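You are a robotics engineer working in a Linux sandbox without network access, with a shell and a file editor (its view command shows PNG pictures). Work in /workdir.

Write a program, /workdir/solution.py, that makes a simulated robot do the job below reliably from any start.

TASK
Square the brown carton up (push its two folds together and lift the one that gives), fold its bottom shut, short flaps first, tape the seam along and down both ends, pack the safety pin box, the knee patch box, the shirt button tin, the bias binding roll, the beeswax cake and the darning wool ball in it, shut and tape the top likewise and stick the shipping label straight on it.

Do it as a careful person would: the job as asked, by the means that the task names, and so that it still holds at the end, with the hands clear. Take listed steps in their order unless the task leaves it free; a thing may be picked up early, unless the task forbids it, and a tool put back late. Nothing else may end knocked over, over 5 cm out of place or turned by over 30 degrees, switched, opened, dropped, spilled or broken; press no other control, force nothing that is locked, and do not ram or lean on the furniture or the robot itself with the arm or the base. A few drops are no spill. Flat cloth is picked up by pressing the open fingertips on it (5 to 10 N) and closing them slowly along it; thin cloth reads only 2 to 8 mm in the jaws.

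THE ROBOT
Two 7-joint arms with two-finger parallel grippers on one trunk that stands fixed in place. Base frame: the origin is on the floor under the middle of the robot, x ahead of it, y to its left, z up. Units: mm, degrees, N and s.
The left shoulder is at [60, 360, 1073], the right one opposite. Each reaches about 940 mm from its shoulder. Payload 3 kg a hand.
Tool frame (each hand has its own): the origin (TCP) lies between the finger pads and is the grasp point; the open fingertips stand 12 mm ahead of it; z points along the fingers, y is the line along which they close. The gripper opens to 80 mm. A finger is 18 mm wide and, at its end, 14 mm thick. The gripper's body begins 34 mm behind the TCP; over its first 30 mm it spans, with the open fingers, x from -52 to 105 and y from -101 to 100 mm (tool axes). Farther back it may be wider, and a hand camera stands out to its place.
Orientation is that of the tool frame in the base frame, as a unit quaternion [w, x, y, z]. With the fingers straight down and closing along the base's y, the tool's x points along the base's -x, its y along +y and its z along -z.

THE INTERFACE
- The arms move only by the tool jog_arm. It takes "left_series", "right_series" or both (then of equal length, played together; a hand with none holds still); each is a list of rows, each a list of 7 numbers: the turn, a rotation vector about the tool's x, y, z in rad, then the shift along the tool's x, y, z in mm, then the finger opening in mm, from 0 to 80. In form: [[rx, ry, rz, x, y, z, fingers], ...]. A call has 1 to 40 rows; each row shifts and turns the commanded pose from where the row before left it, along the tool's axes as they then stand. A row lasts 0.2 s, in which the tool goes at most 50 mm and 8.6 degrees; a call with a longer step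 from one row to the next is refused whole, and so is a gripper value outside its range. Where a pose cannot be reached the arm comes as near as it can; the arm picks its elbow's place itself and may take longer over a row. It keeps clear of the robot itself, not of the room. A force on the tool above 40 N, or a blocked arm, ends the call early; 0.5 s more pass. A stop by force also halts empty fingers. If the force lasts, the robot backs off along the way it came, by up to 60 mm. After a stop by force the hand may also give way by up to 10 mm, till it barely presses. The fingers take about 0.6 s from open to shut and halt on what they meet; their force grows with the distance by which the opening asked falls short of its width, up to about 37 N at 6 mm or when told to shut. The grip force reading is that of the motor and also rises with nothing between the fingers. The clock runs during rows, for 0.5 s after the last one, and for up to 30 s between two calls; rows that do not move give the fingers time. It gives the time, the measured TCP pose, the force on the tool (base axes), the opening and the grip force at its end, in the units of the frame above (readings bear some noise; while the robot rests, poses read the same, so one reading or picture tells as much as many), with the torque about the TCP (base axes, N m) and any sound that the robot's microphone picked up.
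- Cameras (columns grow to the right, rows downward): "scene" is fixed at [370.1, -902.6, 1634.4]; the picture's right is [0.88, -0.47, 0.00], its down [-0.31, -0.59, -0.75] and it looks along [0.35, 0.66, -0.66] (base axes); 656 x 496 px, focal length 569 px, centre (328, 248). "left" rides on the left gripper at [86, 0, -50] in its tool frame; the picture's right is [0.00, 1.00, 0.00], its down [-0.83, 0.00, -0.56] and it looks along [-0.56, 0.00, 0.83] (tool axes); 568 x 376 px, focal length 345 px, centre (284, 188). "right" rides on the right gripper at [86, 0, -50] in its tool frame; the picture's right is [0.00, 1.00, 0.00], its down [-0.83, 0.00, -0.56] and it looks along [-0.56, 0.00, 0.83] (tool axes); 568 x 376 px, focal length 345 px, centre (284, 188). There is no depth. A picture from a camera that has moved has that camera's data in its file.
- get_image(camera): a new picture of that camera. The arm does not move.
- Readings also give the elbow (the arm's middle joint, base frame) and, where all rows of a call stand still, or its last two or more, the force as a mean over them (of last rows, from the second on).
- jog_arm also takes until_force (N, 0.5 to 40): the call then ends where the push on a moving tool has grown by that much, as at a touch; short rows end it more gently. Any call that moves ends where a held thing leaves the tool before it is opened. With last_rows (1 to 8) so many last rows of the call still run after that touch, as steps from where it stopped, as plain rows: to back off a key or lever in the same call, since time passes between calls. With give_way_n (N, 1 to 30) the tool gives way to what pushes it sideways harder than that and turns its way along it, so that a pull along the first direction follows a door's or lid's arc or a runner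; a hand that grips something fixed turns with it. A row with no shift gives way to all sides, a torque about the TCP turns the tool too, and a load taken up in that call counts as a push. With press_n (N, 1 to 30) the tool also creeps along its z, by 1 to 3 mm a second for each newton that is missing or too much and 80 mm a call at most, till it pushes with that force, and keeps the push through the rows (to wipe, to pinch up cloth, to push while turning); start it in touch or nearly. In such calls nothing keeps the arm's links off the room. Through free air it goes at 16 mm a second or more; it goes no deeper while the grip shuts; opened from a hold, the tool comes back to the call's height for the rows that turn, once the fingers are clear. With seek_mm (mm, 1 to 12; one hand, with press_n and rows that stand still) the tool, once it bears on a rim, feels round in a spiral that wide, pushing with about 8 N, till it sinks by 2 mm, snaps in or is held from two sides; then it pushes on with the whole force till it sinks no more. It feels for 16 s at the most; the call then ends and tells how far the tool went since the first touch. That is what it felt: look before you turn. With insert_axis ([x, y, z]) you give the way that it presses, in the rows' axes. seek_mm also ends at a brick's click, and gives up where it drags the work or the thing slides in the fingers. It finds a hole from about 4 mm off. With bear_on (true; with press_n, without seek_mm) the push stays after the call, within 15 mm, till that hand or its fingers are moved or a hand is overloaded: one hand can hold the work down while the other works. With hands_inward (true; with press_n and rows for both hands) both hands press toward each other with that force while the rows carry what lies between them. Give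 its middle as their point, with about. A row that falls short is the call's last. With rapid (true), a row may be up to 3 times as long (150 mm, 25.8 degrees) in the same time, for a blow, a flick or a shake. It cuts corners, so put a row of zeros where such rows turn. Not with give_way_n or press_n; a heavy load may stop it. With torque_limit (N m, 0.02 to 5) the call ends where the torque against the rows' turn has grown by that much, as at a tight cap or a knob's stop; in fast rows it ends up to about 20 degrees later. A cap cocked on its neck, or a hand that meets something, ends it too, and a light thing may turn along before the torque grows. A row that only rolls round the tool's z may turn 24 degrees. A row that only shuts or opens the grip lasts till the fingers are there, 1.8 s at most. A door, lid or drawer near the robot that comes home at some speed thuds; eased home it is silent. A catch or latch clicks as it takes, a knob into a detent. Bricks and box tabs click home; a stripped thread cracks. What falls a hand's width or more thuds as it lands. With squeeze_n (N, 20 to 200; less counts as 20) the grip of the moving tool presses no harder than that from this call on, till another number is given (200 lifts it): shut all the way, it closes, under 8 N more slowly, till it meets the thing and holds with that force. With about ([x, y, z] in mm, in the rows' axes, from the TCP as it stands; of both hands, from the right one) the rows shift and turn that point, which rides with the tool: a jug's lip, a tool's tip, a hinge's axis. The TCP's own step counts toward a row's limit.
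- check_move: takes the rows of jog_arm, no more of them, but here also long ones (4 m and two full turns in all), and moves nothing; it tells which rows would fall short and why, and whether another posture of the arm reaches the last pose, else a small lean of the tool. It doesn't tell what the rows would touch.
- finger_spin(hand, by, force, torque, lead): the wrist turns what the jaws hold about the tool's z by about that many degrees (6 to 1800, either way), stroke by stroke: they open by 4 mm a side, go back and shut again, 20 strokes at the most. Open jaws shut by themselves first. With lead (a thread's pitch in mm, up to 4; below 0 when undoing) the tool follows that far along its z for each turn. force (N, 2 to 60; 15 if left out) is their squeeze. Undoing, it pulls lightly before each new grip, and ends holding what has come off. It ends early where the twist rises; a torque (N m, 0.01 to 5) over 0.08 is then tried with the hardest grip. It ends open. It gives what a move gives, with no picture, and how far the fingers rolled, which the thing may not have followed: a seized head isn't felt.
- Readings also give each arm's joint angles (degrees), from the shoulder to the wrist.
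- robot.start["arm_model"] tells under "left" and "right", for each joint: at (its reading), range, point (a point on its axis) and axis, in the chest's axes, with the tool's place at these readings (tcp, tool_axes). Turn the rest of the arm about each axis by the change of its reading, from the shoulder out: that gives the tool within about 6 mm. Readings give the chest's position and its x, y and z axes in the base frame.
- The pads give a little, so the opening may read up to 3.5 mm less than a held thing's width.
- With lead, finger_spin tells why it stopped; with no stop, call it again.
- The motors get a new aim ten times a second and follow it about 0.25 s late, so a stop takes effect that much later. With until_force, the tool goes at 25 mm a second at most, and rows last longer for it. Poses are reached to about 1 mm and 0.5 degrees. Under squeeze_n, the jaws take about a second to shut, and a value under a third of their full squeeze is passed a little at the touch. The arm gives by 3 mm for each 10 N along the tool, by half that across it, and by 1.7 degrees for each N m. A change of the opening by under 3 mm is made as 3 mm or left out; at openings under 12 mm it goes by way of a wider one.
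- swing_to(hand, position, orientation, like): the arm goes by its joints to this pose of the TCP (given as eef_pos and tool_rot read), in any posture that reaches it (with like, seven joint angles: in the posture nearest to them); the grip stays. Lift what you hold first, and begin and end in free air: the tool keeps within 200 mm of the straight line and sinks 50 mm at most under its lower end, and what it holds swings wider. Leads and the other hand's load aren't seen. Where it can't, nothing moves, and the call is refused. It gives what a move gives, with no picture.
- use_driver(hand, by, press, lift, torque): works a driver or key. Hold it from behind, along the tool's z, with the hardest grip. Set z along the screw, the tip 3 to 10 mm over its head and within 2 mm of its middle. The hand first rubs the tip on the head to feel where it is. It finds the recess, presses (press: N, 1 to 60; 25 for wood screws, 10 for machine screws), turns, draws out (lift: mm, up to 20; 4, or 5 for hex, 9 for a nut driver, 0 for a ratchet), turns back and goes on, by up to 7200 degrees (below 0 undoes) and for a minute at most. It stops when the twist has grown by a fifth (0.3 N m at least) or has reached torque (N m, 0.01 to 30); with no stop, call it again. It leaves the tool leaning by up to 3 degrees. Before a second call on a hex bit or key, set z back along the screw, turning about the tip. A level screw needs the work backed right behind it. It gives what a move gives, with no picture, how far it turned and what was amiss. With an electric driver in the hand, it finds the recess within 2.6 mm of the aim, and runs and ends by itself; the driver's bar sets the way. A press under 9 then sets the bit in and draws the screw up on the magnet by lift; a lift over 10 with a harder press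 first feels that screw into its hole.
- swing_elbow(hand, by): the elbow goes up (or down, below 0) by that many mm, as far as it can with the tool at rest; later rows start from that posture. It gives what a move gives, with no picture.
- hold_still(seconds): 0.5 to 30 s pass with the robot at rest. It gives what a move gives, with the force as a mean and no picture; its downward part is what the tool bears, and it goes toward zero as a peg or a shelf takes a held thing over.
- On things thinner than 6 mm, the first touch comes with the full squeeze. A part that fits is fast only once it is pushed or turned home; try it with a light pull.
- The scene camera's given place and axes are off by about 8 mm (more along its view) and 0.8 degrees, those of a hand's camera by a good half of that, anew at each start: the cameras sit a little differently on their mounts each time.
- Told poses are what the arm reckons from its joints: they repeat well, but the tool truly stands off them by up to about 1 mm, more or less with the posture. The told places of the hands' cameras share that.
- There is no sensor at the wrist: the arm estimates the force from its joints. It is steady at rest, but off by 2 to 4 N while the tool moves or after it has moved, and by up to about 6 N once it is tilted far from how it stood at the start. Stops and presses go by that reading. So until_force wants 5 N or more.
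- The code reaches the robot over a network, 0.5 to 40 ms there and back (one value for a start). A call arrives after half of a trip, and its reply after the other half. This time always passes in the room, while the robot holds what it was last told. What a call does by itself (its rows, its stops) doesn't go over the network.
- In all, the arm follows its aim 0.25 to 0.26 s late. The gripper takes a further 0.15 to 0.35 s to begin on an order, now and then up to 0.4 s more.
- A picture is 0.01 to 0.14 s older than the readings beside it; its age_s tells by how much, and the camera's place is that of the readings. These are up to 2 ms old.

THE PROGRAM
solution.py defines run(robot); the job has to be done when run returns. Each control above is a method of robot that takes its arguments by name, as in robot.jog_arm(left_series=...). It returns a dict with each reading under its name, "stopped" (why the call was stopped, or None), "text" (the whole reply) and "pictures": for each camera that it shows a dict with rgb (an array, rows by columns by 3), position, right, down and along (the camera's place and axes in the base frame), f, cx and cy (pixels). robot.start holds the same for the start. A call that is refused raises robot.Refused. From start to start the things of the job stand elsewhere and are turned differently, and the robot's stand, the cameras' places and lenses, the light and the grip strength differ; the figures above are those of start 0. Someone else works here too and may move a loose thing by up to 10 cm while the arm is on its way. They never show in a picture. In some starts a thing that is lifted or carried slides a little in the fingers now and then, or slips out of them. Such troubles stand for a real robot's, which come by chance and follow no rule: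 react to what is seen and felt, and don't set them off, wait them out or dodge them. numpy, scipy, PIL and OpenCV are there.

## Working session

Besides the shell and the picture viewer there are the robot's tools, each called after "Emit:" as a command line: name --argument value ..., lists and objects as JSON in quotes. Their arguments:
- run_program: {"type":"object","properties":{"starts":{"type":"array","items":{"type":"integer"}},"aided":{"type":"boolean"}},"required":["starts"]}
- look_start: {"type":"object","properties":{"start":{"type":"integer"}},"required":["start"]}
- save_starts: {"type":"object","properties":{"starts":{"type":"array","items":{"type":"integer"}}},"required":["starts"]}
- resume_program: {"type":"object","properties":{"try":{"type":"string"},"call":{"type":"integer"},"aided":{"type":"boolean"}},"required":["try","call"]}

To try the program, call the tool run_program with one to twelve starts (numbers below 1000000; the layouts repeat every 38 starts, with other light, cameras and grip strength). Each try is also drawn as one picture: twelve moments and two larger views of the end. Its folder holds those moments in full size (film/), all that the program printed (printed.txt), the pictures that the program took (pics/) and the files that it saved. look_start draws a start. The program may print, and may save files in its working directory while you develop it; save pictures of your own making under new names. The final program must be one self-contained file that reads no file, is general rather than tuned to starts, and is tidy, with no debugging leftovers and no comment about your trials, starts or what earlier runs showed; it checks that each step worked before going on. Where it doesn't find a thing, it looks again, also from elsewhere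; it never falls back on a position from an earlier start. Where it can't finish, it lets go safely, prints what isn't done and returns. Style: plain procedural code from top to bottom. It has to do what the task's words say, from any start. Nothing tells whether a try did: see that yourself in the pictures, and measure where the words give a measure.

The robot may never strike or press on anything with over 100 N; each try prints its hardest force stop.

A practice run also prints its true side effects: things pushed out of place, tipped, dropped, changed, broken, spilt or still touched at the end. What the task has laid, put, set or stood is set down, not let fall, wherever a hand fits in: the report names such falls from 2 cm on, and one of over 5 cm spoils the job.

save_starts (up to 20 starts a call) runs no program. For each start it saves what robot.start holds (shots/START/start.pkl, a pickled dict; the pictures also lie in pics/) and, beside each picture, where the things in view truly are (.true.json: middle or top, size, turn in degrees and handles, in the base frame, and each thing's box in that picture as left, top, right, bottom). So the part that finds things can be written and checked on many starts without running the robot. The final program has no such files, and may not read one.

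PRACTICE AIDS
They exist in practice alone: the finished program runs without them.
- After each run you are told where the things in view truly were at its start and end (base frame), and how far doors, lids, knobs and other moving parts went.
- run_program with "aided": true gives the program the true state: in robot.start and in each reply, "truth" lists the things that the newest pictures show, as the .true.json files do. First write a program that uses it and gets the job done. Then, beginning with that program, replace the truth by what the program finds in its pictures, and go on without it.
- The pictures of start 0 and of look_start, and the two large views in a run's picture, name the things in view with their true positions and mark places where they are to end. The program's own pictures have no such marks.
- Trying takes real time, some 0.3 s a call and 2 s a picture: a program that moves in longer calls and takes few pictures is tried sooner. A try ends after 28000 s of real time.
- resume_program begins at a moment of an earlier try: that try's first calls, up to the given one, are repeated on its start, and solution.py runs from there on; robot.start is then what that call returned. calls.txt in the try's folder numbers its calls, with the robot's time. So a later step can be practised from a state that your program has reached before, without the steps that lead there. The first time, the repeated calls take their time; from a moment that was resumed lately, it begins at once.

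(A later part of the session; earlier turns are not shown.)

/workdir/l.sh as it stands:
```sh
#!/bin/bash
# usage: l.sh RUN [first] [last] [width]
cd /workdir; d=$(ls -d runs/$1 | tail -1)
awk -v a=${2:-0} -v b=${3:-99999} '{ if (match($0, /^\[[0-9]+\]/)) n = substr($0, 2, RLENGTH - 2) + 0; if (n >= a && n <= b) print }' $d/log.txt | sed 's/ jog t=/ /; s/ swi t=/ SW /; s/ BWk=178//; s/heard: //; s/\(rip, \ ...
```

Emit:
run_program --starts '[148,104,102,105,84,94,113,77,81,87,103,109]'

```text
start 148: the program ran to its end; ended at 921 s after 442 calls; force stops 0; side effects: none; picture: runs/109_start148/film.png
truly, at the start (base frame, mm): brown carton middle [707.0, -126.0, 882.0], turned -100.0 degrees; safety pin box middle [656.0, 89.0, 896.0], turned 6.0 degrees; brown carton inside top [668.0, -120.0, 958.0], turned -100.0 degrees; knee patch box middle [748.0, 92.0, 898.0], turned -2.0 degrees; shirt button tin middle [840.0, 95.0, 897.0], turned 6.0 degrees; bias binding roll middle [653.0, 181.0, 899.0], turned -2.0 degrees; beeswax cake middle [745.0, 184.0, 896.0], turned 6.0 degrees; darning wool ball middle [837.0, 187.0, 901.0], turned -2.0 degrees; shipping label middle [640.0, -643.0, 955.0], turned -74.0 degrees; brown carton back bottom flap middle [598.0, -259.0, 891.0], turned to 0.0 degrees (shut 90.0, open 0.0); brown carton right bottom flap middle [596.0, -295.0, 884.0], turned to -0.0 degrees (shut 90.0, open 0.0); brown carton back wall middle [681.0, -274.0, 891.0], turned to 178.0 degrees (shut 90.0, open 0.0); brown carton right wall middle [674.0, -309.0, 884.0], turned to 2.0 degrees (shut 90.0, open 0.0); order tray middle [746.0, 138.0, 887.0], turned 2.0 degrees; repair ticket middle [670.0, 460.0, 881.0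], turned -90.0 degrees; rubber stamp middle [770.0, 460.0, 919.0], turned -90.0 degrees
truly, at the end (base frame, mm): brown carton middle [738.0, -101.0, 927.0], turned -91.0 degrees; shipping label middle [660.0, -95.0, 975.0], turned -1.0 degrees; repair ticket middle [670.0, 460.0, 881.0], turned -90.0 degrees; brown carton right top flap middle [661.0, -171.0, 969.0], turned to 90.0 degrees (shut 90.0, open 0.0); brown carton right wall middle [659.0, -209.0, 927.0], turned to 91.6 degrees (shut 90.0, open 0.0); label feeder middle [665.0, -636.0, 917.0], turned -74.0 degrees
truly, parts that move: brown carton back bottom flap turns from 90 (shut) to 0 (open) degrees: 0 at the start, -11.3 to 90.3 on the way, 90 at the end; brown carton right bottom flap turns from 90 (shut) to 0 (open) degrees: -0 at the start, -0 to 90 on the way, 89.7 at the end; brown carton back wall turns from 90 (shut) to 0 (open) degrees: 178 at the start, 88 to 178 on the way, 88.4 at the end; brown carton right wall turns from 90 (shut) to 0 (open) degrees: 2 at the start, 2 to 92 on the way, 91.6 at the end; brown carton front bottom flap turns from 90 (shut) to 0 (open) degrees: 0 at the start, -7.1 to 90.3 on the way, 90 at the end; brown carton left bottom flap turns from 90 (shut) to 0 (open) degrees: 0 at the start, 0 to 95.8 on the way, 89.7 at the end; brown carton back top flap turns from 90 (shut) to 0 (open) degrees: 0 at the start, -110.8 to 90.3 on the way, 90.3 at the end; brown carton right top flap turns from 90 (shut) to 0 (open) degrees: -0 at the start, -47.1 to 90 on the way, 90 at the end
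ALL DONE

start 104: the program ran to its end; ended at 873 s after 403 calls; force stops 0; side effects: none; picture: runs/109_start104/film.png
truly, at the start (base frame, mm): brown carton middle [708.0, -118.0, 882.0], turned -69.0 degrees; safety pin box middle [736.0, 183.0, 896.0], turned -7.0 degrees; brown carton inside top [671.0, -133.0, 958.0], turned -69.0 degrees; knee patch box middle [827.0, 165.0, 898.0], turned -15.0 degrees; shirt button tin middle [917.0, 146.0, 897.0], turned -7.0 degrees; bias binding roll middle [755.0, 273.0, 899.0], turned -15.0 degrees; beeswax cake middle [845.0, 255.0, 896.0], turned -7.0 degrees; darning wool ball middle [935.0, 237.0, 901.0], turned -15.0 degrees; shipping label middle [625.0, -626.0, 955.0], turned -78.0 degrees; brown carton left bottom flap middle [621.0, -115.0, 888.0], turned to 0.0 degrees (shut 90.0, open 0.0); brown carton front bottom flap middle [630.0, -149.0, 882.0], turned to 0.0 degrees (shut 90.0, open 0.0); brown carton back bottom flap middle [684.0, -288.0, 891.0], turned to 0.0 degrees (shut 90.0, open 0.0); brown carton left wall middle [696.0, -86.0, 888.0], turned to 2.0 degrees (shut 90.0, open 0.0); brown carton back wall middle [762.0, -258.0, 891.0], turned to 178.0 degrees (shut 90.0, open 0.0); repair ticket middle [620.0, 460.0, 881.0], turned -90.0 degrees
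truly, at the end (base frame, mm): brown carton middle [693.0, -4.0, 927.0], turned -84.0 degrees; shipping label middle [616.0, -14.0, 975.0], turned 6.0 degrees; repair ticket middle [620.0, 460.0, 881.0], turned -90.0 degrees; gummed tape dispenser lever middle [755.0, 622.0, 1066.0], turned to -0.0 degrees (shut 0.0, open 65.0); label feeder middle [650.0, -621.0, 917.0], turned -78.0 degrees; rubber stamp middle [720.0, 460.0, 919.0], turned -90.0 degrees
truly, parts that move: brown carton left bottom flap turns from 90 (shut) to 0 (open) degrees: 0 at the start, 0 to 90 on the way, 89.7 at the end; brown carton front bottom flap turns from 90 (shut) to 0 (open) degrees: 0 at the start, -6.7 to 90.3 on the way, 90 at the end; brown carton back bottom flap turns from 90 (shut) to 0 (open) degrees: 0 at the start, -9.5 to 90.3 on the way, 90 at the end; brown carton left wall turns from 90 (shut) to 0 (open) degrees: 2 at the start, 2 to 90.5 on the way, 90 at the end; brown carton back wall turns from 90 (shut) to 0 (open) degrees: 178 at the start, 89.5 to 178 on the way, 90 at the end; gummed tape dispenser lever turns from 0 (shut) to 65 (open) degrees: -0 at the start, -0 to -0 on the way, -0 at the end; brown carton back top flap turns from 90 (shut) to 0 (open) degrees: 0 at the start, -110.7 to 90.3 on the way, 90.3 at the end; brown carton left top flap turns from 90 (shut) to 0 (open) degrees: 0 at the start, -47.2 to 90 on the way, 90 at the end
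ALL DONE

start 102: the program ran to its end; ended at 844 s after 400 calls; force stops 0; side effects: none; picture: runs/109_start102/film.png
truly, at the start (base frame, mm): brown carton middle [703.0, -57.0, 882.0], turned -80.0 degrees; safety pin box middle [926.0, 324.0, 896.0], turned -164.0 degrees; brown carton inside top [664.0, -64.0, 958.0], turned -80.0 degrees; knee patch box middle [836.0, 305.0, 898.0], turned -172.0 degrees; shirt button tin middle [746.0, 287.0, 897.0], turned -164.0 degrees; bias binding roll middle [945.0, 233.0, 899.0], turned -172.0 degrees; beeswax cake middle [854.0, 215.0, 896.0], turned -164.0 degrees; darning wool ball middle [764.0, 197.0, 901.0], turned -172.0 degrees; shipping label middle [699.0, -570.0, 955.0], turned -109.0 degrees; brown carton back bottom flap middle [645.0, -219.0, 891.0], turned to 0.0 degrees (shut 90.0, open 0.0); brown carton right bottom flap middle [655.0, -253.0, 884.0], turned to -0.0 degrees (shut 90.0, open 0.0); brown carton front bottom flap middle [620.0, -71.0, 882.0], turned to 0.0 degrees (shut 90.0, open 0.0); brown carton left bottom flap middle [619.0, -36.0, 888.0], turned to 0.0 degrees (shut 90.0, open 0.0); order tray middle [845.0, 260.0, 887.0], turned -168.0 degrees; rubber stamp middle [720.0, 510.0, 919.0], turned -90.0 degrees; brown carton back wall middle [728.0, -205.0, 891.0], turned to 178.0 degrees (shut 90.0, open 0.0)
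truly, at the end (base frame, mm): brown carton middle [691.0, -6.0, 927.0], turned -84.0 degrees; shipping label middle [611.0, -12.0, 975.0], turned 7.0 degrees; repair ticket middle [620.0, 510.0, 881.0], turned -90.0 degrees; gummed tape dispenser lever middle [755.0, 672.0, 1066.0], turned to -0.0 degrees (shut 0.0, open 65.0); rubber stamp middle [720.0, 510.0, 919.0], turned -90.0 degrees
truly, parts that move: brown carton back bottom flap turns from 90 (shut) to 0 (open) degrees: 0 at the start, -11.5 to 90.3 on the way, 90 at the end; brown carton right bottom flap turns from 90 (shut) to 0 (open) degrees: -0 at the start, -0 to 90 on the way, 89.7 at the end; brown carton front bottom flap turns from 90 (shut) to 0 (open) degrees: 0 at the start, -6.7 to 90.3 on the way, 90 at the end; brown carton left bottom flap turns from 90 (shut) to 0 (open) degrees: 0 at the start, 0 to 90 on the way, 89.7 at the end; brown carton back wall turns from 90 (shut) to 0 (open) degrees: 178 at the start, 89.9 to 178 on the way, 90.5 at the end; brown carton left wall turns from 90 (shut) to 0 (open) degrees: 2 at the start, 2 to 90.1 on the way, 89.5 at the end; brown carton right wall turns from 90 (shut) to 0 (open) degrees: 2 at the start, 2 to 90.1 on the way, 89.5 at the end; brown carton left top flap turns from 90 (shut) to 0 (open) degrees: 0 at the start, -46.8 to 90 on the way, 90 at the end
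ALL DONE

start 105: the program ran to its end; ended at 913 s after 427 calls; force stops 0; side effects: none; picture: runs/109_start105/film.png
truly, at the start (base frame, mm): brown carton middle [645.0, 76.0, 882.0], turned -78.0 degrees; safety pin box middle [845.0, 424.0, 896.0], turned -168.0 degrees; brown carton inside top [606.0, 68.0, 958.0], turned -78.0 degrees; knee patch box middle [754.0, 411.0, 898.0], turned -176.0 degrees; shirt button tin middle [663.0, 399.0, 897.0], turned -168.0 degrees; bias binding roll middle [857.0, 333.0, 899.0], turned -176.0 degrees; beeswax cake middle [766.0, 320.0, 896.0], turned -168.0 degrees; darning wool ball middle [675.0, 308.0, 901.0], turned -176.0 degrees; shipping label middle [600.0, -431.0, 955.0], turned -111.0 degrees; brown carton back bottom flap middle [594.0, -88.0, 891.0], turned to 0.0 degrees (shut 90.0, open 0.0); brown carton back wall middle [676.0, -70.0, 891.0], turned to 178.0 degrees (shut 90.0, open 0.0); brown carton right bottom flap middle [605.0, -121.0, 884.0], turned to -0.0 degrees (shut 90.0, open 0.0); brown carton right wall middle [683.0, -105.0, 884.0], turned to 2.0 degrees (shut 90.0, open 0.0); brown carton front bottom flap middle [563.0, 59.0, 882.0], turned to 0.0 degrees (shut 90.0, open 0.0); brown carton left bottom flap middle [559.0, 94.0, 888.0], turned to 0.0 degrees (shut 90.0, open 0.0); brown carton back top flap middle [758.0, -53.0, 891.0], turned to 0.0 degrees (shut 90.0, open 0.0)
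truly, at the end (base frame, mm): brown carton middle [688.0, 64.0, 927.0], turned -78.0 degrees; shipping label middle [615.0, 46.0, 975.0], turned 13.0 degrees; label feeder middle [624.0, -440.0, 917.0], turned -111.0 degrees; button packet middle [610.0, -620.0, 883.0], turned -90.0 degrees; brown carton left wall middle [589.0, 156.0, 927.0], turned to 89.5 degrees (shut 90.0, open 0.0); brown carton left top flap middle [597.0, 119.0, 969.0], turned to 90.0 degrees (shut 90.0, open 0.0)
truly, parts that move: brown carton back bottom flap turns from 90 (shut) to 0 (open) degrees: 0 at the start, -10.5 to 90.1 on the way, 90 at the end; brown carton back wall turns from 90 (shut) to 0 (open) degrees: 178 at the start, 89.7 to 178 on the way, 90.5 at the end; brown carton right bottom flap turns from 90 (shut) to 0 (open) degrees: -0 at the start, -0 to 89.8 on the way, 89.7 at the end; brown carton right wall turns from 90 (shut) to 0 (open) degrees: 2 at the start, 2 to 90.3 on the way, 89.5 at the end; brown carton front bottom flap turns from 90 (shut) to 0 (open) degrees: 0 at the start, -6.9 to 90.1 on the way, 90 at the end; brown carton left bottom flap turns from 90 (shut) to 0 (open) degrees: 0 at the start, 0 to 89.8 on the way, 89.7 at the end; brown carton back top flap turns from 90 (shut) to 0 (open) degrees: 0 at the start, -109.7 to 90.3 on the way, 90.3 at the end; brown carton right top flap turns from 90 (shut) to 0 (open) degrees: -0 at the start, -47.1 to 90 on the way, 90 at the end
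ALL DONE

start 84: the program ran to its end; ended at 855 s after 401 calls; force stops 0; side effects: none; picture: runs/109_start84/film.png
truly, at the start (base frame, mm): brown carton middle [655.0, 56.0, 882.0], turned -54.0 degrees; safety pin box middle [681.0, 374.0, 896.0], turned -27.0 degrees; brown carton inside top [623.0, 33.0, 958.0], turned -54.0 degrees; knee patch box middle [760.0, 327.0, 898.0], turned -35.0 degrees; shirt button tin middle [839.0, 280.0, 897.0], turned -27.0 degrees; bias binding roll middle [728.0, 453.0, 899.0], turned -35.0 degrees; beeswax cake middle [807.0, 406.0, 896.0], turned -27.0 degrees; darning wool ball middle [886.0, 359.0, 901.0], turned -35.0 degrees; shipping label middle [669.0, -505.0, 955.0], turned -89.0 degrees; brown carton back bottom flap middle [675.0, -115.0, 891.0], turned to 0.0 degrees (shut 90.0, open 0.0); brown carton right bottom flap middle [699.0, -141.0, 884.0], turned to -0.0 degrees (shut 90.0, open 0.0); brown carton front bottom flap middle [587.0, 7.0, 882.0], turned to 0.0 degrees (shut 90.0, open 0.0); brown carton back wall middle [743.0, -65.0, 891.0], turned to 178.0 degrees (shut 90.0, open 0.0); brown carton left bottom flap middle [570.0, 37.0, 888.0], turned to 0.0 degrees (shut 90.0, open 0.0); order tray middle [784.0, 367.0, 887.0], turned -31.0 degrees; teal tape gun middle [729.0, -338.0, 909.0], turned 7.0 degrees
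truly, at the end (base frame, mm): brown carton middle [685.0, -3.0, 927.0], turned -83.0 degrees; shipping label middle [609.0, -11.0, 975.0], turned 6.0 degrees; label feeder middle [694.0, -505.0, 917.0], turned -89.0 degrees
truly, parts that move: brown carton back bottom flap turns from 90 (shut) to 0 (open) degrees: 0 at the start, -10.1 to 90.1 on the way, 90 at the end; brown carton right bottom flap turns from 90 (shut) to 0 (open) degrees: -0 at the start, -0 to 89.8 on the way, 89.7 at the end; brown carton front bottom flap turns from 90 (shut) to 0 (open) degrees: 0 at the start, -7.3 to 90.1 on the way, 90 at the end; brown carton back wall turns from 90 (shut) to 0 (open) degrees: 178 at the start, 89.5 to 178 on the way, 90.2 at the end; brown carton left bottom flap turns from 90 (shut) to 0 (open) degrees: 0 at the start, 0 to 89.8 on the way, 89.7 at the end; brown carton left wall turns from 90 (shut) to 0 (open) degrees: 2 at the start, 2 to 90.5 on the way, 89.8 at the end; brown carton back top flap turns from 90 (shut) to 0 (open) degrees: 0 at the start, -110.2 to 90.3 on the way, 90.3 at the end; brown carton front top flap turns from 90 (shut) to 0 (open) degrees: 0 at the start, -109.1 to 90.3 on the way, 90.3 at the end
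ALL DONE

start 94: the program ran to its end; ended at 892 s after 414 calls; force stops 0; side effects: none; picture: runs/109_start94/film.png
truly, at the start (base frame, mm): brown carton middle [595.0, -21.0, 882.0], turned -54.0 degrees; safety pin box middle [615.0, 291.0, 896.0], turned -18.0 degrees; brown carton inside top [563.0, -44.0, 958.0], turned -54.0 degrees; knee patch box middle [701.0, 257.0, 898.0], turned -26.0 degrees; shirt button tin middle [786.0, 223.0, 897.0], turned -18.0 degrees; bias binding roll middle [650.0, 377.0, 899.0], turned -26.0 degrees; beeswax cake middle [735.0, 343.0, 896.0], turned -18.0 degrees; darning wool ball middle [821.0, 309.0, 901.0], turned -26.0 degrees; shipping label middle [577.0, -530.0, 955.0], turned -103.0 degrees; brown carton back wall middle [683.0, -142.0, 891.0], turned to 178.0 degrees (shut 90.0, open 0.0); brown carton back bottom flap middle [616.0, -191.0, 891.0], turned to 0.0 degrees (shut 90.0, open 0.0); order tray middle [718.0, 300.0, 887.0], turned -22.0 degrees; brown carton right bottom flap middle [640.0, -217.0, 884.0], turned to -0.0 degrees (shut 90.0, open 0.0); brown carton back top flap middle [751.0, -92.0, 891.0], turned to 0.0 degrees (shut 90.0, open 0.0); brown carton front bottom flap middle [527.0, -71.0, 882.0], turned to 0.0 degrees (shut 90.0, open 0.0); brown carton left top flap middle [638.0, 55.0, 888.0], turned to 0.0 degrees (shut 90.0, open 0.0)
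truly, at the end (base frame, mm): brown carton middle [669.0, -3.0, 927.0], turned -83.0 degrees; shipping label middle [593.0, -13.0, 975.0], turned 7.0 degrees; label feeder middle [602.0, -536.0, 917.0], turned -103.0 degrees; repair ticket middle [570.0, 560.0, 881.0], turned -90.0 degrees; teal tape gun middle [648.0, -369.0, 909.0], turned 4.0 degrees; rubber stamp middle [670.0, 560.0, 919.0], turned -90.0 degrees; gummed tape dispenser lever middle [705.0, 722.0, 1066.0], turned to -0.0 degrees (shut 0.0, open 65.0)
truly, parts that move: brown carton back wall turns from 90 (shut) to 0 (open) degrees: 178 at the start, 89.6 to 178 on the way, 90 at the end; brown carton back bottom flap turns from 90 (shut) to 0 (open) degrees: 0 at the start, -12.2 to 90.3 on the way, 90 at the end; brown carton right bottom flap turns from 90 (shut) to 0 (open) degrees: -0 at the start, -0 to 90 on the way, 89.7 at the end; brown carton back top flap turns from 90 (shut) to 0 (open) degrees: 0 at the start, -110.1 to 90.3 on the way, 90.3 at the end; brown carton front bottom flap turns from 90 (shut) to 0 (open) degrees: 0 at the start, -7.1 to 90.3 on the way, 90 at the end; brown carton left top flap turns from 90 (shut) to 0 (open) degrees: 0 at the start, -47.3 to 90 on the way, 90 at the end; brown carton left wall turns from 90 (shut) to 0 (open) degrees: 2 at the start, 2 to 90.4 on the way, 90 at the end; brown carton left bottom flap turns from 90 (shut) to 0 (open) degrees: 0 at the start, 0 to 90 on the way, 89.7 at the end
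ALL DONE

start 113: the program ran to its end; ended at 437 s after 221 calls; force stops 0; side effects: kit pins is still touched; picture: runs/109_start113/film.png
truly, at the start (base frame, mm): safety pin box middle [831.0, 372.0, 896.0], turned -84.0 degrees; brown carton inside top [695.0, -60.0, 958.0], turned -90.0 degrees; knee patch box middle [834.0, 280.0, 898.0], turned -92.0 degrees; shirt button tin middle [837.0, 188.0, 897.0], turned -84.0 degrees; bias binding roll middle [923.0, 375.0, 899.0], turned -92.0 degrees; beeswax cake middle [926.0, 283.0, 896.0], turned -84.0 degrees; darning wool ball middle [929.0, 191.0, 901.0], turned -92.0 degrees; shipping label middle [684.0, -560.0, 955.0], turned -90.0 degrees; brown carton back bottom flap middle [651.0, -210.0, 891.0], turned to 0.0 degrees (shut 90.0, open 0.0); brown carton back wall middle [735.0, -210.0, 891.0], turned to 178.0 degrees (shut 90.0, open 0.0); brown carton front bottom flap middle [651.0, -60.0, 882.0], turned to 0.0 degrees (shut 90.0, open 0.0); brown carton left bottom flap middle [655.0, -25.0, 888.0], turned to 0.0 degrees (shut 90.0, open 0.0); brown carton left wall middle [735.0, -25.0, 888.0], turned to 2.0 degrees (shut 90.0, open 0.0); repair ticket middle [670.0, 510.0, 881.0], turned -90.0 degrees; brown carton back top flap middle [819.0, -210.0, 891.0], turned to 0.0 degrees (shut 90.0, open 0.0)
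truly, at the end (base frame, mm): brown carton middle [680.0, 55.0, 927.0], turned -34.0 degrees; safety pin box middle [821.0, 446.0, 1095.0], turned -84.0 degrees; brown carton inside top [636.0, -8.0, 888.0], turned -34.0 degrees; knee patch box middle [834.0, 280.0, 898.0], turned -92.0 degrees; shirt button tin middle [837.0, 188.0, 897.0], turned -84.0 degrees; bias binding roll middle [923.0, 375.0, 899.0], turned -92.0 degrees; beeswax cake middle [926.0, 283.0, 896.0], turned -84.0 degrees; darning wool ball middle [929.0, 191.0, 901.0], turned -92.0 degrees; shipping label middle [684.0, -560.0, 955.0], turned -90.0 degrees; rubber stamp middle [770.0, 510.0, 919.0], turned -90.0 degrees; ink pad middle [950.0, 510.0, 888.0], turned -90.0 degrees; repair ticket middle [670.0, 510.0, 881.0], turned -90.0 degrees; order tray middle [880.0, 281.0, 887.0], turned -88.0 degrees; gummed tape roll middle [900.0, 750.0, 989.0], turned -90.0 degrees; repair ticket middle [1080.0, 510.0, 881.0], turned -90.0 degrees; brown carton front top flap middle [701.0, 85.0, 983.0], turned to -74.6 degrees (shut 90.0, open 0.0)
truly, parts that move: brown carton back bottom flap turns from 90 (shut) to 0 (open) degrees: 0 at the start, -10.5 to 90.3 on the way, 90.1 at the end; brown carton back wall turns from 90 (shut) to 0 (open) degrees: 178 at the start, 89.6 to 178 on the way, 89.9 at the end; brown carton front bottom flap turns from 90 (shut) to 0 (open) degrees: 0 at the start, -7.1 to 90.3 on the way, 90.1 at the end; brown carton left bottom flap turns from 90 (shut) to 0 (open) degrees: 0 at the start, 0 to 90 on the way, 89.8 at the end; brown carton left wall turns from 90 (shut) to 0 (open) degrees: 2 at the start, 2 to 90.4 on the way, 90.1 at the end; brown carton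 back top flap turns from 90 (shut) to 0 (open) degrees: 0 at the start, -108.9 to 1.1 on the way, -74.5 at the end; gummed tape dispenser lever turns from 0 (shut) to 65 (open) degrees: -0 at the start, -0 to -0 on the way, -0 at the end; brown carton right wall turns from 90 (shut) to 0 (open) degrees: 2 at the start, 2 to 90.4 on the way, 90.1 at the end
TROUBLE in packing the arm found no way to a pose

start 77: the program ran to its end; ended at 858 s after 409 calls; force stops 0; side effects: none; picture: runs/109_start77/film.png
truly, at the start (base frame, mm): brown carton middle [646.0, -92.0, 882.0], turned -75.0 degrees; safety pin box middle [740.0, 130.0, 896.0], turned 23.0 degrees; brown carton inside top [608.0, -103.0, 958.0], turned -75.0 degrees; knee patch box middle [826.0, 161.0, 898.0], turned 15.0 degrees; shirt button tin middle [913.0, 191.0, 897.0], turned 23.0 degrees; bias binding roll middle [709.0, 217.0, 899.0], turned 15.0 degrees; beeswax cake middle [796.0, 247.0, 896.0], turned 23.0 degrees; darning wool ball middle [882.0, 278.0, 901.0], turned 15.0 degrees; shipping label middle [610.0, -585.0, 955.0], turned -111.0 degrees; brown carton back bottom flap middle [604.0, -259.0, 891.0], turned to 0.0 degrees (shut 90.0, open 0.0); brown carton back wall middle [685.0, -237.0, 891.0], turned to 178.0 degrees (shut 90.0, open 0.0); teal tape gun middle [651.0, -435.0, 909.0], turned 2.0 degrees; brown carton front bottom flap middle [565.0, -114.0, 882.0], turned to 0.0 degrees (shut 90.0, open 0.0); brown carton back top flap middle [766.0, -215.0, 891.0], turned to 0.0 degrees (shut 90.0, open 0.0); brown carton left bottom flap middle [559.0, -79.0, 888.0], turned to 0.0 degrees (shut 90.0, open 0.0); brown carton left wall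 middle [637.0, -58.0, 888.0], turned to 2.0 degrees (shut 90.0, open 0.0)
truly, at the end (base frame, mm): brown carton middle [670.0, -45.0, 927.0], turned -86.0 degrees; shipping label middle [592.0, -47.0, 975.0], turned 4.0 degrees; repair ticket middle [570.0, 510.0, 881.0], turned -90.0 degrees; gummed tape dispenser lever middle [705.0, 672.0, 1066.0], turned to -0.0 degrees (shut 0.0, open 65.0); teal tape gun middle [654.0, -437.0, 909.0], turned 1.0 degrees; label feeder middle [634.0, -595.0, 917.0], turned -111.0 degrees; rubber stamp middle [670.0, 510.0, 919.0], turned -90.0 degrees; brown carton right top flap middle [599.0, -124.0, 969.0], turned to 90.0 degrees (shut 90.0, open 0.0); brown carton right wall middle [602.0, -162.0, 927.0], turned to 90.0 degrees (shut 90.0, open 0.0)
truly, parts that move: brown carton back bottom flap turns from 90 (shut) to 0 (open) degrees: 0 at the start, -10.2 to 90.3 on the way, 90 at the end; brown carton back wall turns from 90 (shut) to 0 (open) degrees: 178 at the start, 89.6 to 178 on the way, 90 at the end; brown carton front bottom flap turns from 90 (shut) to 0 (open) degrees: 0 at the start, -6.7 to 90.3 on the way, 90 at the end; brown carton back top flap turns from 90 (shut) to 0 (open) degrees: 0 at the start, -109.8 to 90.3 on the way, 90.3 at the end; brown carton left bottom flap turns from 90 (shut) to 0 (open) degrees: 0 at the start, 0 to 90 on the way, 89.7 at the end; brown carton left wall turns from 90 (shut) to 0 (open) degrees: 2 at the start, 2 to 90.4 on the way, 90 at the end; gummed tape dispenser lever turns from 0 (shut) to 65 (open) degrees: -0 at the start, -0 to -0 on the way, -0 at the end; brown carton right wall turns from 90 (shut) to 0 (open) degrees: 2 at the start, 2 to 90.4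 on the way, 90 at the end
ALL DONE

start 81: the program ran to its end; ended at 1017 s after 485 calls; force stops 0; side effects: none; picture: runs/109_start81/film.png
truly, at the start (base frame, mm): brown carton middle [625.0, -128.0, 882.0], turned -106.0 degrees; safety pin box middle [805.0, 156.0, 896.0], turned 136.0 degrees; brown carton inside top [587.0, -117.0, 958.0], turned -106.0 degrees; knee patch box middle [744.0, 225.0, 898.0], turned 128.0 degrees; shirt button tin middle [683.0, 294.0, 897.0], turned 136.0 degrees; bias binding roll middle [736.0, 95.0, 899.0], turned 128.0 degrees; beeswax cake middle [675.0, 164.0, 896.0], turned 136.0 degrees; darning wool ball middle [614.0, 233.0, 901.0], turned 128.0 degrees; shipping label middle [574.0, -632.0, 955.0], turned -103.0 degrees; order tray middle [709.0, 195.0, 887.0], turned 132.0 degrees; brown carton back wall middle [583.0, -272.0, 891.0], turned to 178.0 degrees (shut 90.0, open 0.0); brown carton back top flap middle [663.0, -295.0, 891.0], turned to 0.0 degrees (shut 90.0, open 0.0); brown carton right wall middle [573.0, -306.0, 884.0], turned to 2.0 degrees (shut 90.0, open 0.0); brown carton right top flap middle [650.0, -328.0, 884.0], turned to -0.0 degrees (shut 90.0, open 0.0); rubber stamp middle [670.0, 460.0, 919.0], turned -90.0 degrees; brown carton back bottom flap middle [503.0, -248.0, 891.0], turned to 0.0 degrees (shut 90.0, open 0.0)
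truly, at the end (base frame, mm): brown carton middle [672.0, -70.0, 927.0], turned -89.0 degrees; shipping label middle [593.0, -73.0, 975.0], turned 1.0 degrees; gummed tape dispenser lever middle [705.0, 622.0, 1066.0], turned to -0.0 degrees (shut 0.0, open 65.0); label feeder middle [600.0, -638.0, 917.0], turned -104.0 degrees; brown carton right top flap middle [597.0, -147.0, 969.0], turned to 90.0 degrees (shut 90.0, open 0.0); brown carton right wall middle [598.0, -185.0, 927.0], turned to 89.5 degrees (shut 90.0, open 0.0); teal tape gun middle [685.0, -481.0, 909.0], turned 1.0 degrees
truly, parts that move: brown carton back wall turns from 90 (shut) to 0 (open) degrees: 178 at the start, 89.7 to 178 on the way, 90.5 at the end; brown carton back top flap turns from 90 (shut) to 0 (open) degrees: 0 at the start, -109.5 to 90.3 on the way, 90.3 at the end; brown carton right wall turns from 90 (shut) to 0 (open) degrees: 2 at the start, 2 to 90.3 on the way, 89.5 at the end; brown carton right top flap turns from 90 (shut) to 0 (open) degrees: -0 at the start, -47 to 90 on the way, 90 at the end; brown carton back bottom flap turns from 90 (shut) to 0 (open) degrees: 0 at the start, -10.5 to 90.3 on the way, 90 at the end; brown carton right bottom flap turns from 90 (shut) to 0 (open) degrees: -0 at the start, -0 to 90 on the way, 89.7 at the end; brown carton left top flap turns from 90 (shut) to 0 (open) degrees: 0 at the start, -47.2 to 90 on the way, 90 at the end; brown carton left wall turns from 90 (shut) to 0 (open) degrees: 2 at the start, 2 to 90.3 on the way, 89.5 at the end
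Once more: the tape gun slipped out of the fingers.
Once more: the tape gun slipped out of the fingers.
Once more: the tape did not take all the way.
Once more: a thing slipped out of the fingers.
ALL DONE

start 87: the program ran to its end; ended at 848 s after 402 calls; force stops 0; side effects: none; picture: runs/109_start87/film.png
truly, at the start (base frame, mm): brown carton middle [731.0, 75.0, 882.0], turned -90.0 degrees; safety pin box middle [616.0, 341.0, 896.0], turned 13.0 degrees; brown carton inside top [691.0, 75.0, 958.0], turned -90.0 degrees; knee patch box middle [707.0, 356.0, 898.0], turned 5.0 degrees; shirt button tin middle [798.0, 371.0, 897.0], turned 13.0 degrees; bias binding roll middle [601.0, 432.0, 899.0], turned 5.0 degrees; beeswax cake middle [692.0, 446.0, 896.0], turned 13.0 degrees; darning wool ball middle [783.0, 461.0, 901.0], turned 5.0 degrees; shipping label middle [604.0, -435.0, 955.0], turned -89.0 degrees; brown carton back bottom flap middle [647.0, -75.0, 891.0], turned to 0.0 degrees (shut 90.0, open 0.0); brown carton back wall middle [731.0, -75.0, 891.0], turned to 178.0 degrees (shut 90.0, open 0.0); brown carton front bottom flap middle [647.0, 75.0, 882.0], turned to 0.0 degrees (shut 90.0, open 0.0); brown carton left bottom flap middle [651.0, 110.0, 888.0], turned to 0.0 degrees (shut 90.0, open 0.0); teal tape gun middle [702.0, -276.0, 909.0], turned -1.0 degrees; order tray middle [699.0, 401.0, 887.0], turned 9.0 degrees; brown carton back top flap middle [815.0, -75.0, 891.0], turned to 0.0 degrees (shut 90.0, open 0.0)
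truly, at the end (base frame, mm): brown carton middle [691.0, 53.0, 927.0], turned -79.0 degrees; shipping label middle [615.0, 43.0, 975.0], turned 11.0 degrees; label feeder middle [630.0, -434.0, 917.0], turned -89.0 degrees; button packet middle [610.0, -620.0, 883.0], turned -90.0 degrees; order tray middle [701.0, 399.0, 887.0], turned 10.0 degrees; brown carton left wall middle [593.0, 147.0, 927.0], turned to 89.8 degrees (shut 90.0, open 0.0)
truly, parts that move: brown carton back bottom flap turns from 90 (shut) to 0 (open) degrees: 0 at the start, -12 to 90.3 on the way, 90 at the end; brown carton back wall turns from 90 (shut) to 0 (open) degrees: 178 at the start, 89.6 to 178 on the way, 90.2 at the end; brown carton front bottom flap turns from 90 (shut) to 0 (open) degrees: 0 at the start, -6.6 to 90.3 on the way, 90 at the end; brown carton left bottom flap turns from 90 (shut) to 0 (open) degrees: 0 at the start, 0 to 90 on the way, 89.7 at the end; brown carton back top flap turns from 90 (shut) to 0 (open) degrees: 0 at the start, -111.1 to 90.3 on the way, 90.3 at the end; brown carton left wall turns from 90 (shut) to 0 (open) degrees: 2 at the start, 2 to 90.4 on the way, 89.8 at the end; brown carton right wall turns from 90 (shut) to 0 (open) degrees: 2 at the start, 2 to 90.4 on the way, 89.8 at the end; brown carton right bottom flap turns from 90 (shut) to 0 (open) degrees: -0 at the start, -0 to 90 on the way, 89.7 at the end
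ALL DONE

start 103: the program ran to its end; ended at 902 s after 428 calls; force stops 0; side effects: none; picture: runs/109_start103/film.png
truly, at the start (base frame, mm): brown carton middle [685.0, -60.0, 882.0], turned -90.0 degrees; safety pin box middle [846.0, 138.0, 896.0], turned 82.0 degrees; brown carton inside top [645.0, -60.0, 958.0], turned -90.0 degrees; knee patch box middle [865.0, 228.0, 898.0], turned 74.0 degrees; shirt button tin middle [884.0, 318.0, 897.0], turned 82.0 degrees; bias binding roll middle [756.0, 157.0, 899.0], turned 74.0 degrees; beeswax cake middle [775.0, 247.0, 896.0], turned 82.0 degrees; darning wool ball middle [793.0, 337.0, 901.0], turned 74.0 degrees; shipping label middle [634.0, -560.0, 955.0], turned -90.0 degrees; brown carton back bottom flap middle [601.0, -210.0, 891.0], turned to 0.0 degrees (shut 90.0, open 0.0); brown carton back wall middle [685.0, -210.0, 891.0], turned to 178.0 degrees (shut 90.0, open 0.0); brown carton right bottom flap middle [605.0, -245.0, 884.0], turned to -0.0 degrees (shut 90.0, open 0.0); brown carton right wall middle [685.0, -245.0, 884.0], turned to 2.0 degrees (shut 90.0, open 0.0); brown carton back top flap middle [769.0, -210.0, 891.0], turned to 0.0 degrees (shut 90.0, open 0.0); brown carton right top flap middle [765.0, -245.0, 884.0], turned to -0.0 degrees (shut 90.0, open 0.0); brown carton front bottom flap middle [601.0, -60.0, 882.0], turned to 0.0 degrees (shut 90.0, open 0.0)
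truly, at the end (base frame, mm): brown carton middle [676.0, -31.0, 927.0], turned -85.0 degrees; shipping label middle [598.0, -38.0, 975.0], turned 4.0 degrees; repair ticket middle [620.0, 510.0, 881.0], turned -90.0 degrees; label feeder middle [660.0, -560.0, 917.0], turned -90.0 degrees
truly, parts that move: brown carton back bottom flap turns from 90 (shut) to 0 (open) degrees: 0 at the start, -12 to 90.3 on the way, 90 at the end; brown carton back wall turns from 90 (shut) to 0 (open) degrees: 178 at the start, 89.5 to 178 on the way, 90.2 at the end; brown carton right bottom flap turns from 90 (shut) to 0 (open) degrees: -0 at the start, -0 to 90 on the way, 89.7 at the end; brown carton right wall turns from 90 (shut) to 0 (open) degrees: 2 at the start, 2 to 90.5 on the way, 89.8 at the end; brown carton back top flap turns from 90 (shut) to 0 (open) degrees: 0 at the start, -110.2 to 90.3 on the way, 90.2 at the end; brown carton right top flap turns from 90 (shut) to 0 (open) degrees: -0 at the start, -47.2 to 90 on the way, 89.9 at the end; brown carton front bottom flap turns from 90 (shut) to 0 (open) degrees: 0 at the start, -6.6 to 90.3 on the way, 90 at the end; brown carton left wall turns from 90 (shut) to 0 (open) degrees: 2 at the start, 2 to 90.5 on the way, 89.8 at the end
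Once more: the tape gun slipped out of the fingers.
ALL DONE

start 109: the program ran to its end; ended at 892 s after 415 calls; force stops 0; side effects: none; picture: runs/109_start109/film.png
truly, at the start (base frame, mm): safety pin box middle [515.0, 321.0, 896.0], turned 15.0 degrees; brown carton inside top [530.0, -51.0, 958.0], turned -19.0 degrees; knee patch box middle [606.0, 338.0, 898.0], turned 7.0 degrees; shirt button tin middle [696.0, 355.0, 897.0], turned 15.0 degrees; bias binding roll middle [498.0, 411.0, 899.0], turned 7.0 degrees; beeswax cake middle [589.0, 429.0, 896.0], turned 15.0 degrees; darning wool ball middle [679.0, 446.0, 901.0], turned 7.0 degrees; shipping label middle [462.0, -503.0, 955.0], turned -103.0 degrees; brown carton left bottom flap middle [484.0, -78.0, 888.0], turned to 0.0 degrees (shut 90.0, open 0.0); brown carton front bottom flap middle [516.0, -93.0, 882.0], turned to 0.0 degrees (shut 90.0, open 0.0); brown carton left wall middle [510.0, -2.0, 888.0], turned to 2.0 degrees (shut 90.0, open 0.0); brown carton back bottom flap middle [658.0, -140.0, 891.0], turned to 0.0 degrees (shut 90.0, open 0.0); teal tape gun middle [566.0, -326.0, 909.0], turned -9.0 degrees; order tray middle [597.0, 383.0, 887.0], turned 11.0 degrees; brown carton right bottom flap middle [693.0, -148.0, 884.0], turned to -0.0 degrees (shut 90.0, open 0.0); brown carton back wall middle [685.0, -61.0, 891.0], turned to 178.0 degrees (shut 90.0, open 0.0)
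truly, at the end (base frame, mm): brown carton middle [671.0, -9.0, 927.0], turned -83.0 degrees; shipping label middle [591.0, -15.0, 975.0], turned 7.0 degrees; label feeder middle [487.0, -509.0, 917.0], turned -103.0 degrees; teal tape gun middle [566.0, -332.0, 909.0], turned -10.0 degrees; order tray middle [597.0, 383.0, 887.0], turned 11.0 degrees; repair ticket middle [470.0, 610.0, 881.0], turned -90.0 degrees; rubber stamp middle [570.0, 610.0, 919.0], turned -90.0 degrees; gummed tape dispenser lever middle [605.0, 772.0, 1066.0], turned to -0.0 degrees (shut 0.0, open 65.0); button packet middle [460.0, -670.0, 883.0], turned -90.0 degrees
truly, parts that move: brown carton left bottom flap turns from 90 (shut) to 0 (open) degrees: 0 at the start, 0 to 90 on the way, 89.7 at the end; brown carton front bottom flap turns from 90 (shut) to 0 (open) degrees: 0 at the start, -6.7 to 90.3 on the way, 90 at the end; brown carton left wall turns from 90 (shut) to 0 (open) degrees: 2 at the start, 2 to 90.5 on the way, 90.1 at the end; brown carton back bottom flap turns from 90 (shut) to 0 (open) degrees: 0 at the start, -10.6 to 90.2 on the way, 90 at the end; brown carton right bottom flap turns from 90 (shut) to 0 (open) degrees: -0 at the start, -0 to 90 on the way, 89.7 at the end; brown carton back wall turns from 90 (shut) to 0 (open) degrees: 178 at the start, 89.5 to 178 on the way, 89.9 at the end; brown carton left top flap turns from 90 (shut) to 0 (open) degrees: 0 at the start, -47.2 to 90 on the way, 90 at the end; gummed tape dispenser lever turns from 0 (shut) to 65 (open) degrees: -0 at the start, -0 to -0 on the way, -0 at the end
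ALL DONE
```

```bash
cd /workdir; ./l.sh 109_start113 0 9999 330 | tail -22; python3 dev/walls.py 109 && cp /tmp/m.png /tmp/w109.png; cat dev/packs.py | head -30
```

```text
[201] splay_flaps:1034 414 |l 710,99,1012.1 F=0.8,-0.6,0.1 g=40.5 |r 562,-118,1012.0 F=0.6,2.3,-1.3 g=40.3
[202] splay_flaps:1035 416 |l 711,99,1109.1 F=1.9,-1.7,0.4 g=40.5 |r 562,-119,1108.9 F=-1.1,3.7,-0.6 g=40.3
[203] face:325 SW 419 |l 503,150,1203.0 F=2.0,-2.2,1.3 g=40.5 q=23,-18,1,122,5,68,-28
[204] face:325 SW 421 |r 504,-168,1203.2 F=1.1,1.7,2.4 g=40.3 q=21,-20,0,122,5,68,-30
[205] views_of_carton:709 photo left
[206] views_of_carton:709 photo right
   fit open [636.2  -9.4  55.7] -> [638.   -7.7  55.6] shear 90.2 share 0.95 [-79. -48. -76. -50.]
==== 10 packing call 206 cpu 25 [638.   -7.7  55.6]
[207] park:309 SW 424 |r 421,-429,1230.3 F=1.8,1.9,0.2 g=40.3 q=-10,-34,-0,128,-0,86,-11
[208] take_item:1345 SW 428 |l 824,441,1096.4 F=1.6,-3.0,0.2 g=40.5 q=-11,53,-3,36,25,94,84
[209] has_moved:594 photo left
   find safety pin box [831.2 372.  -84.1] true None
[210] take_item:1348 430 |l 831,372,936.3 F=1.5,-2.0,-0.3 g=64.4
[211] take_item:1349 432 |l 830,373,906.1 F=1.1,-1.6,1.4 g=64.4
[212] still_there:605 photo left
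[213] take_item:1351 434 |l 830,373,906.1 F=0.9,-1.6,1.1 g=42.8
[214] set_in_carton:1368 437 |l 821,447,1105.0 F=1.9,-1.1,1.0 g=42.8
[214] set_in_carton:1369 swing_to REFUSED it found no way there; nothing moved
[214] set_in_carton:1369 swing_to REFUSED it found no way there; nothing moved
[214] set_in_carton:1369 swing_to REFUSED it found no way there; nothing moved
[214] set_in_carton:1369 swing_to REFUSED it found no way there; nothing moved
TROUBLE the arm found no way to a pose ['do:1560', 'pack_items:1392', 'set_in_carton:1369', 'swing:305']
import sys; sys.path.insert(0,'/workdir/dev')
from ways import *
def info(p):
    gun, tray = obstacles(); items = np.array([state[name][:2] for name in ITEMS])
    return f"{str(p):17s} gun{clearance(gun, p, vec(-147, -115), vec(147, 115)):4.0f} tray{clearance(tray, p, vec(-105, -115), vec(105, 115)):4.0f} items{flap_room(items, p):4.0f} far{stretch('left', p, 725):3.0f}"
def new_place(work):
    gun, tray = obstacles()
    items = np.array([state[name][:2] for name in ITEMS])
    def merit(place):
        room = min(clearance(things, place, -half, half) for things, half in ((gun, vec(147, 115)), (tray, vec(100, 115))))
        return 10 * min(room, 8) + min(flap_room(items, place), 115) + place[1] / 10 - 3 * stretch("left", place, 725) - abs(place[0] - 600) / 4
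    return max((vec(x, y, 55) for x in np.arange(max(state["edge"] + 50, 540), 700, 10) for y in work[1] - np.arange(-20, 200, 5)), key=merit)
def job(s):
    T, flat = setup(s); w = working_place()
    return f"{s:2d} e{state['edge']} w{str(w):17s} {info(packing_place(w))} | {info(new_place(w))}"
if __name__ == '__main__':
    from multiprocessing import Pool
    print("\n".join(Pool(2).map(job, eval(sys.argv[1]))))
```

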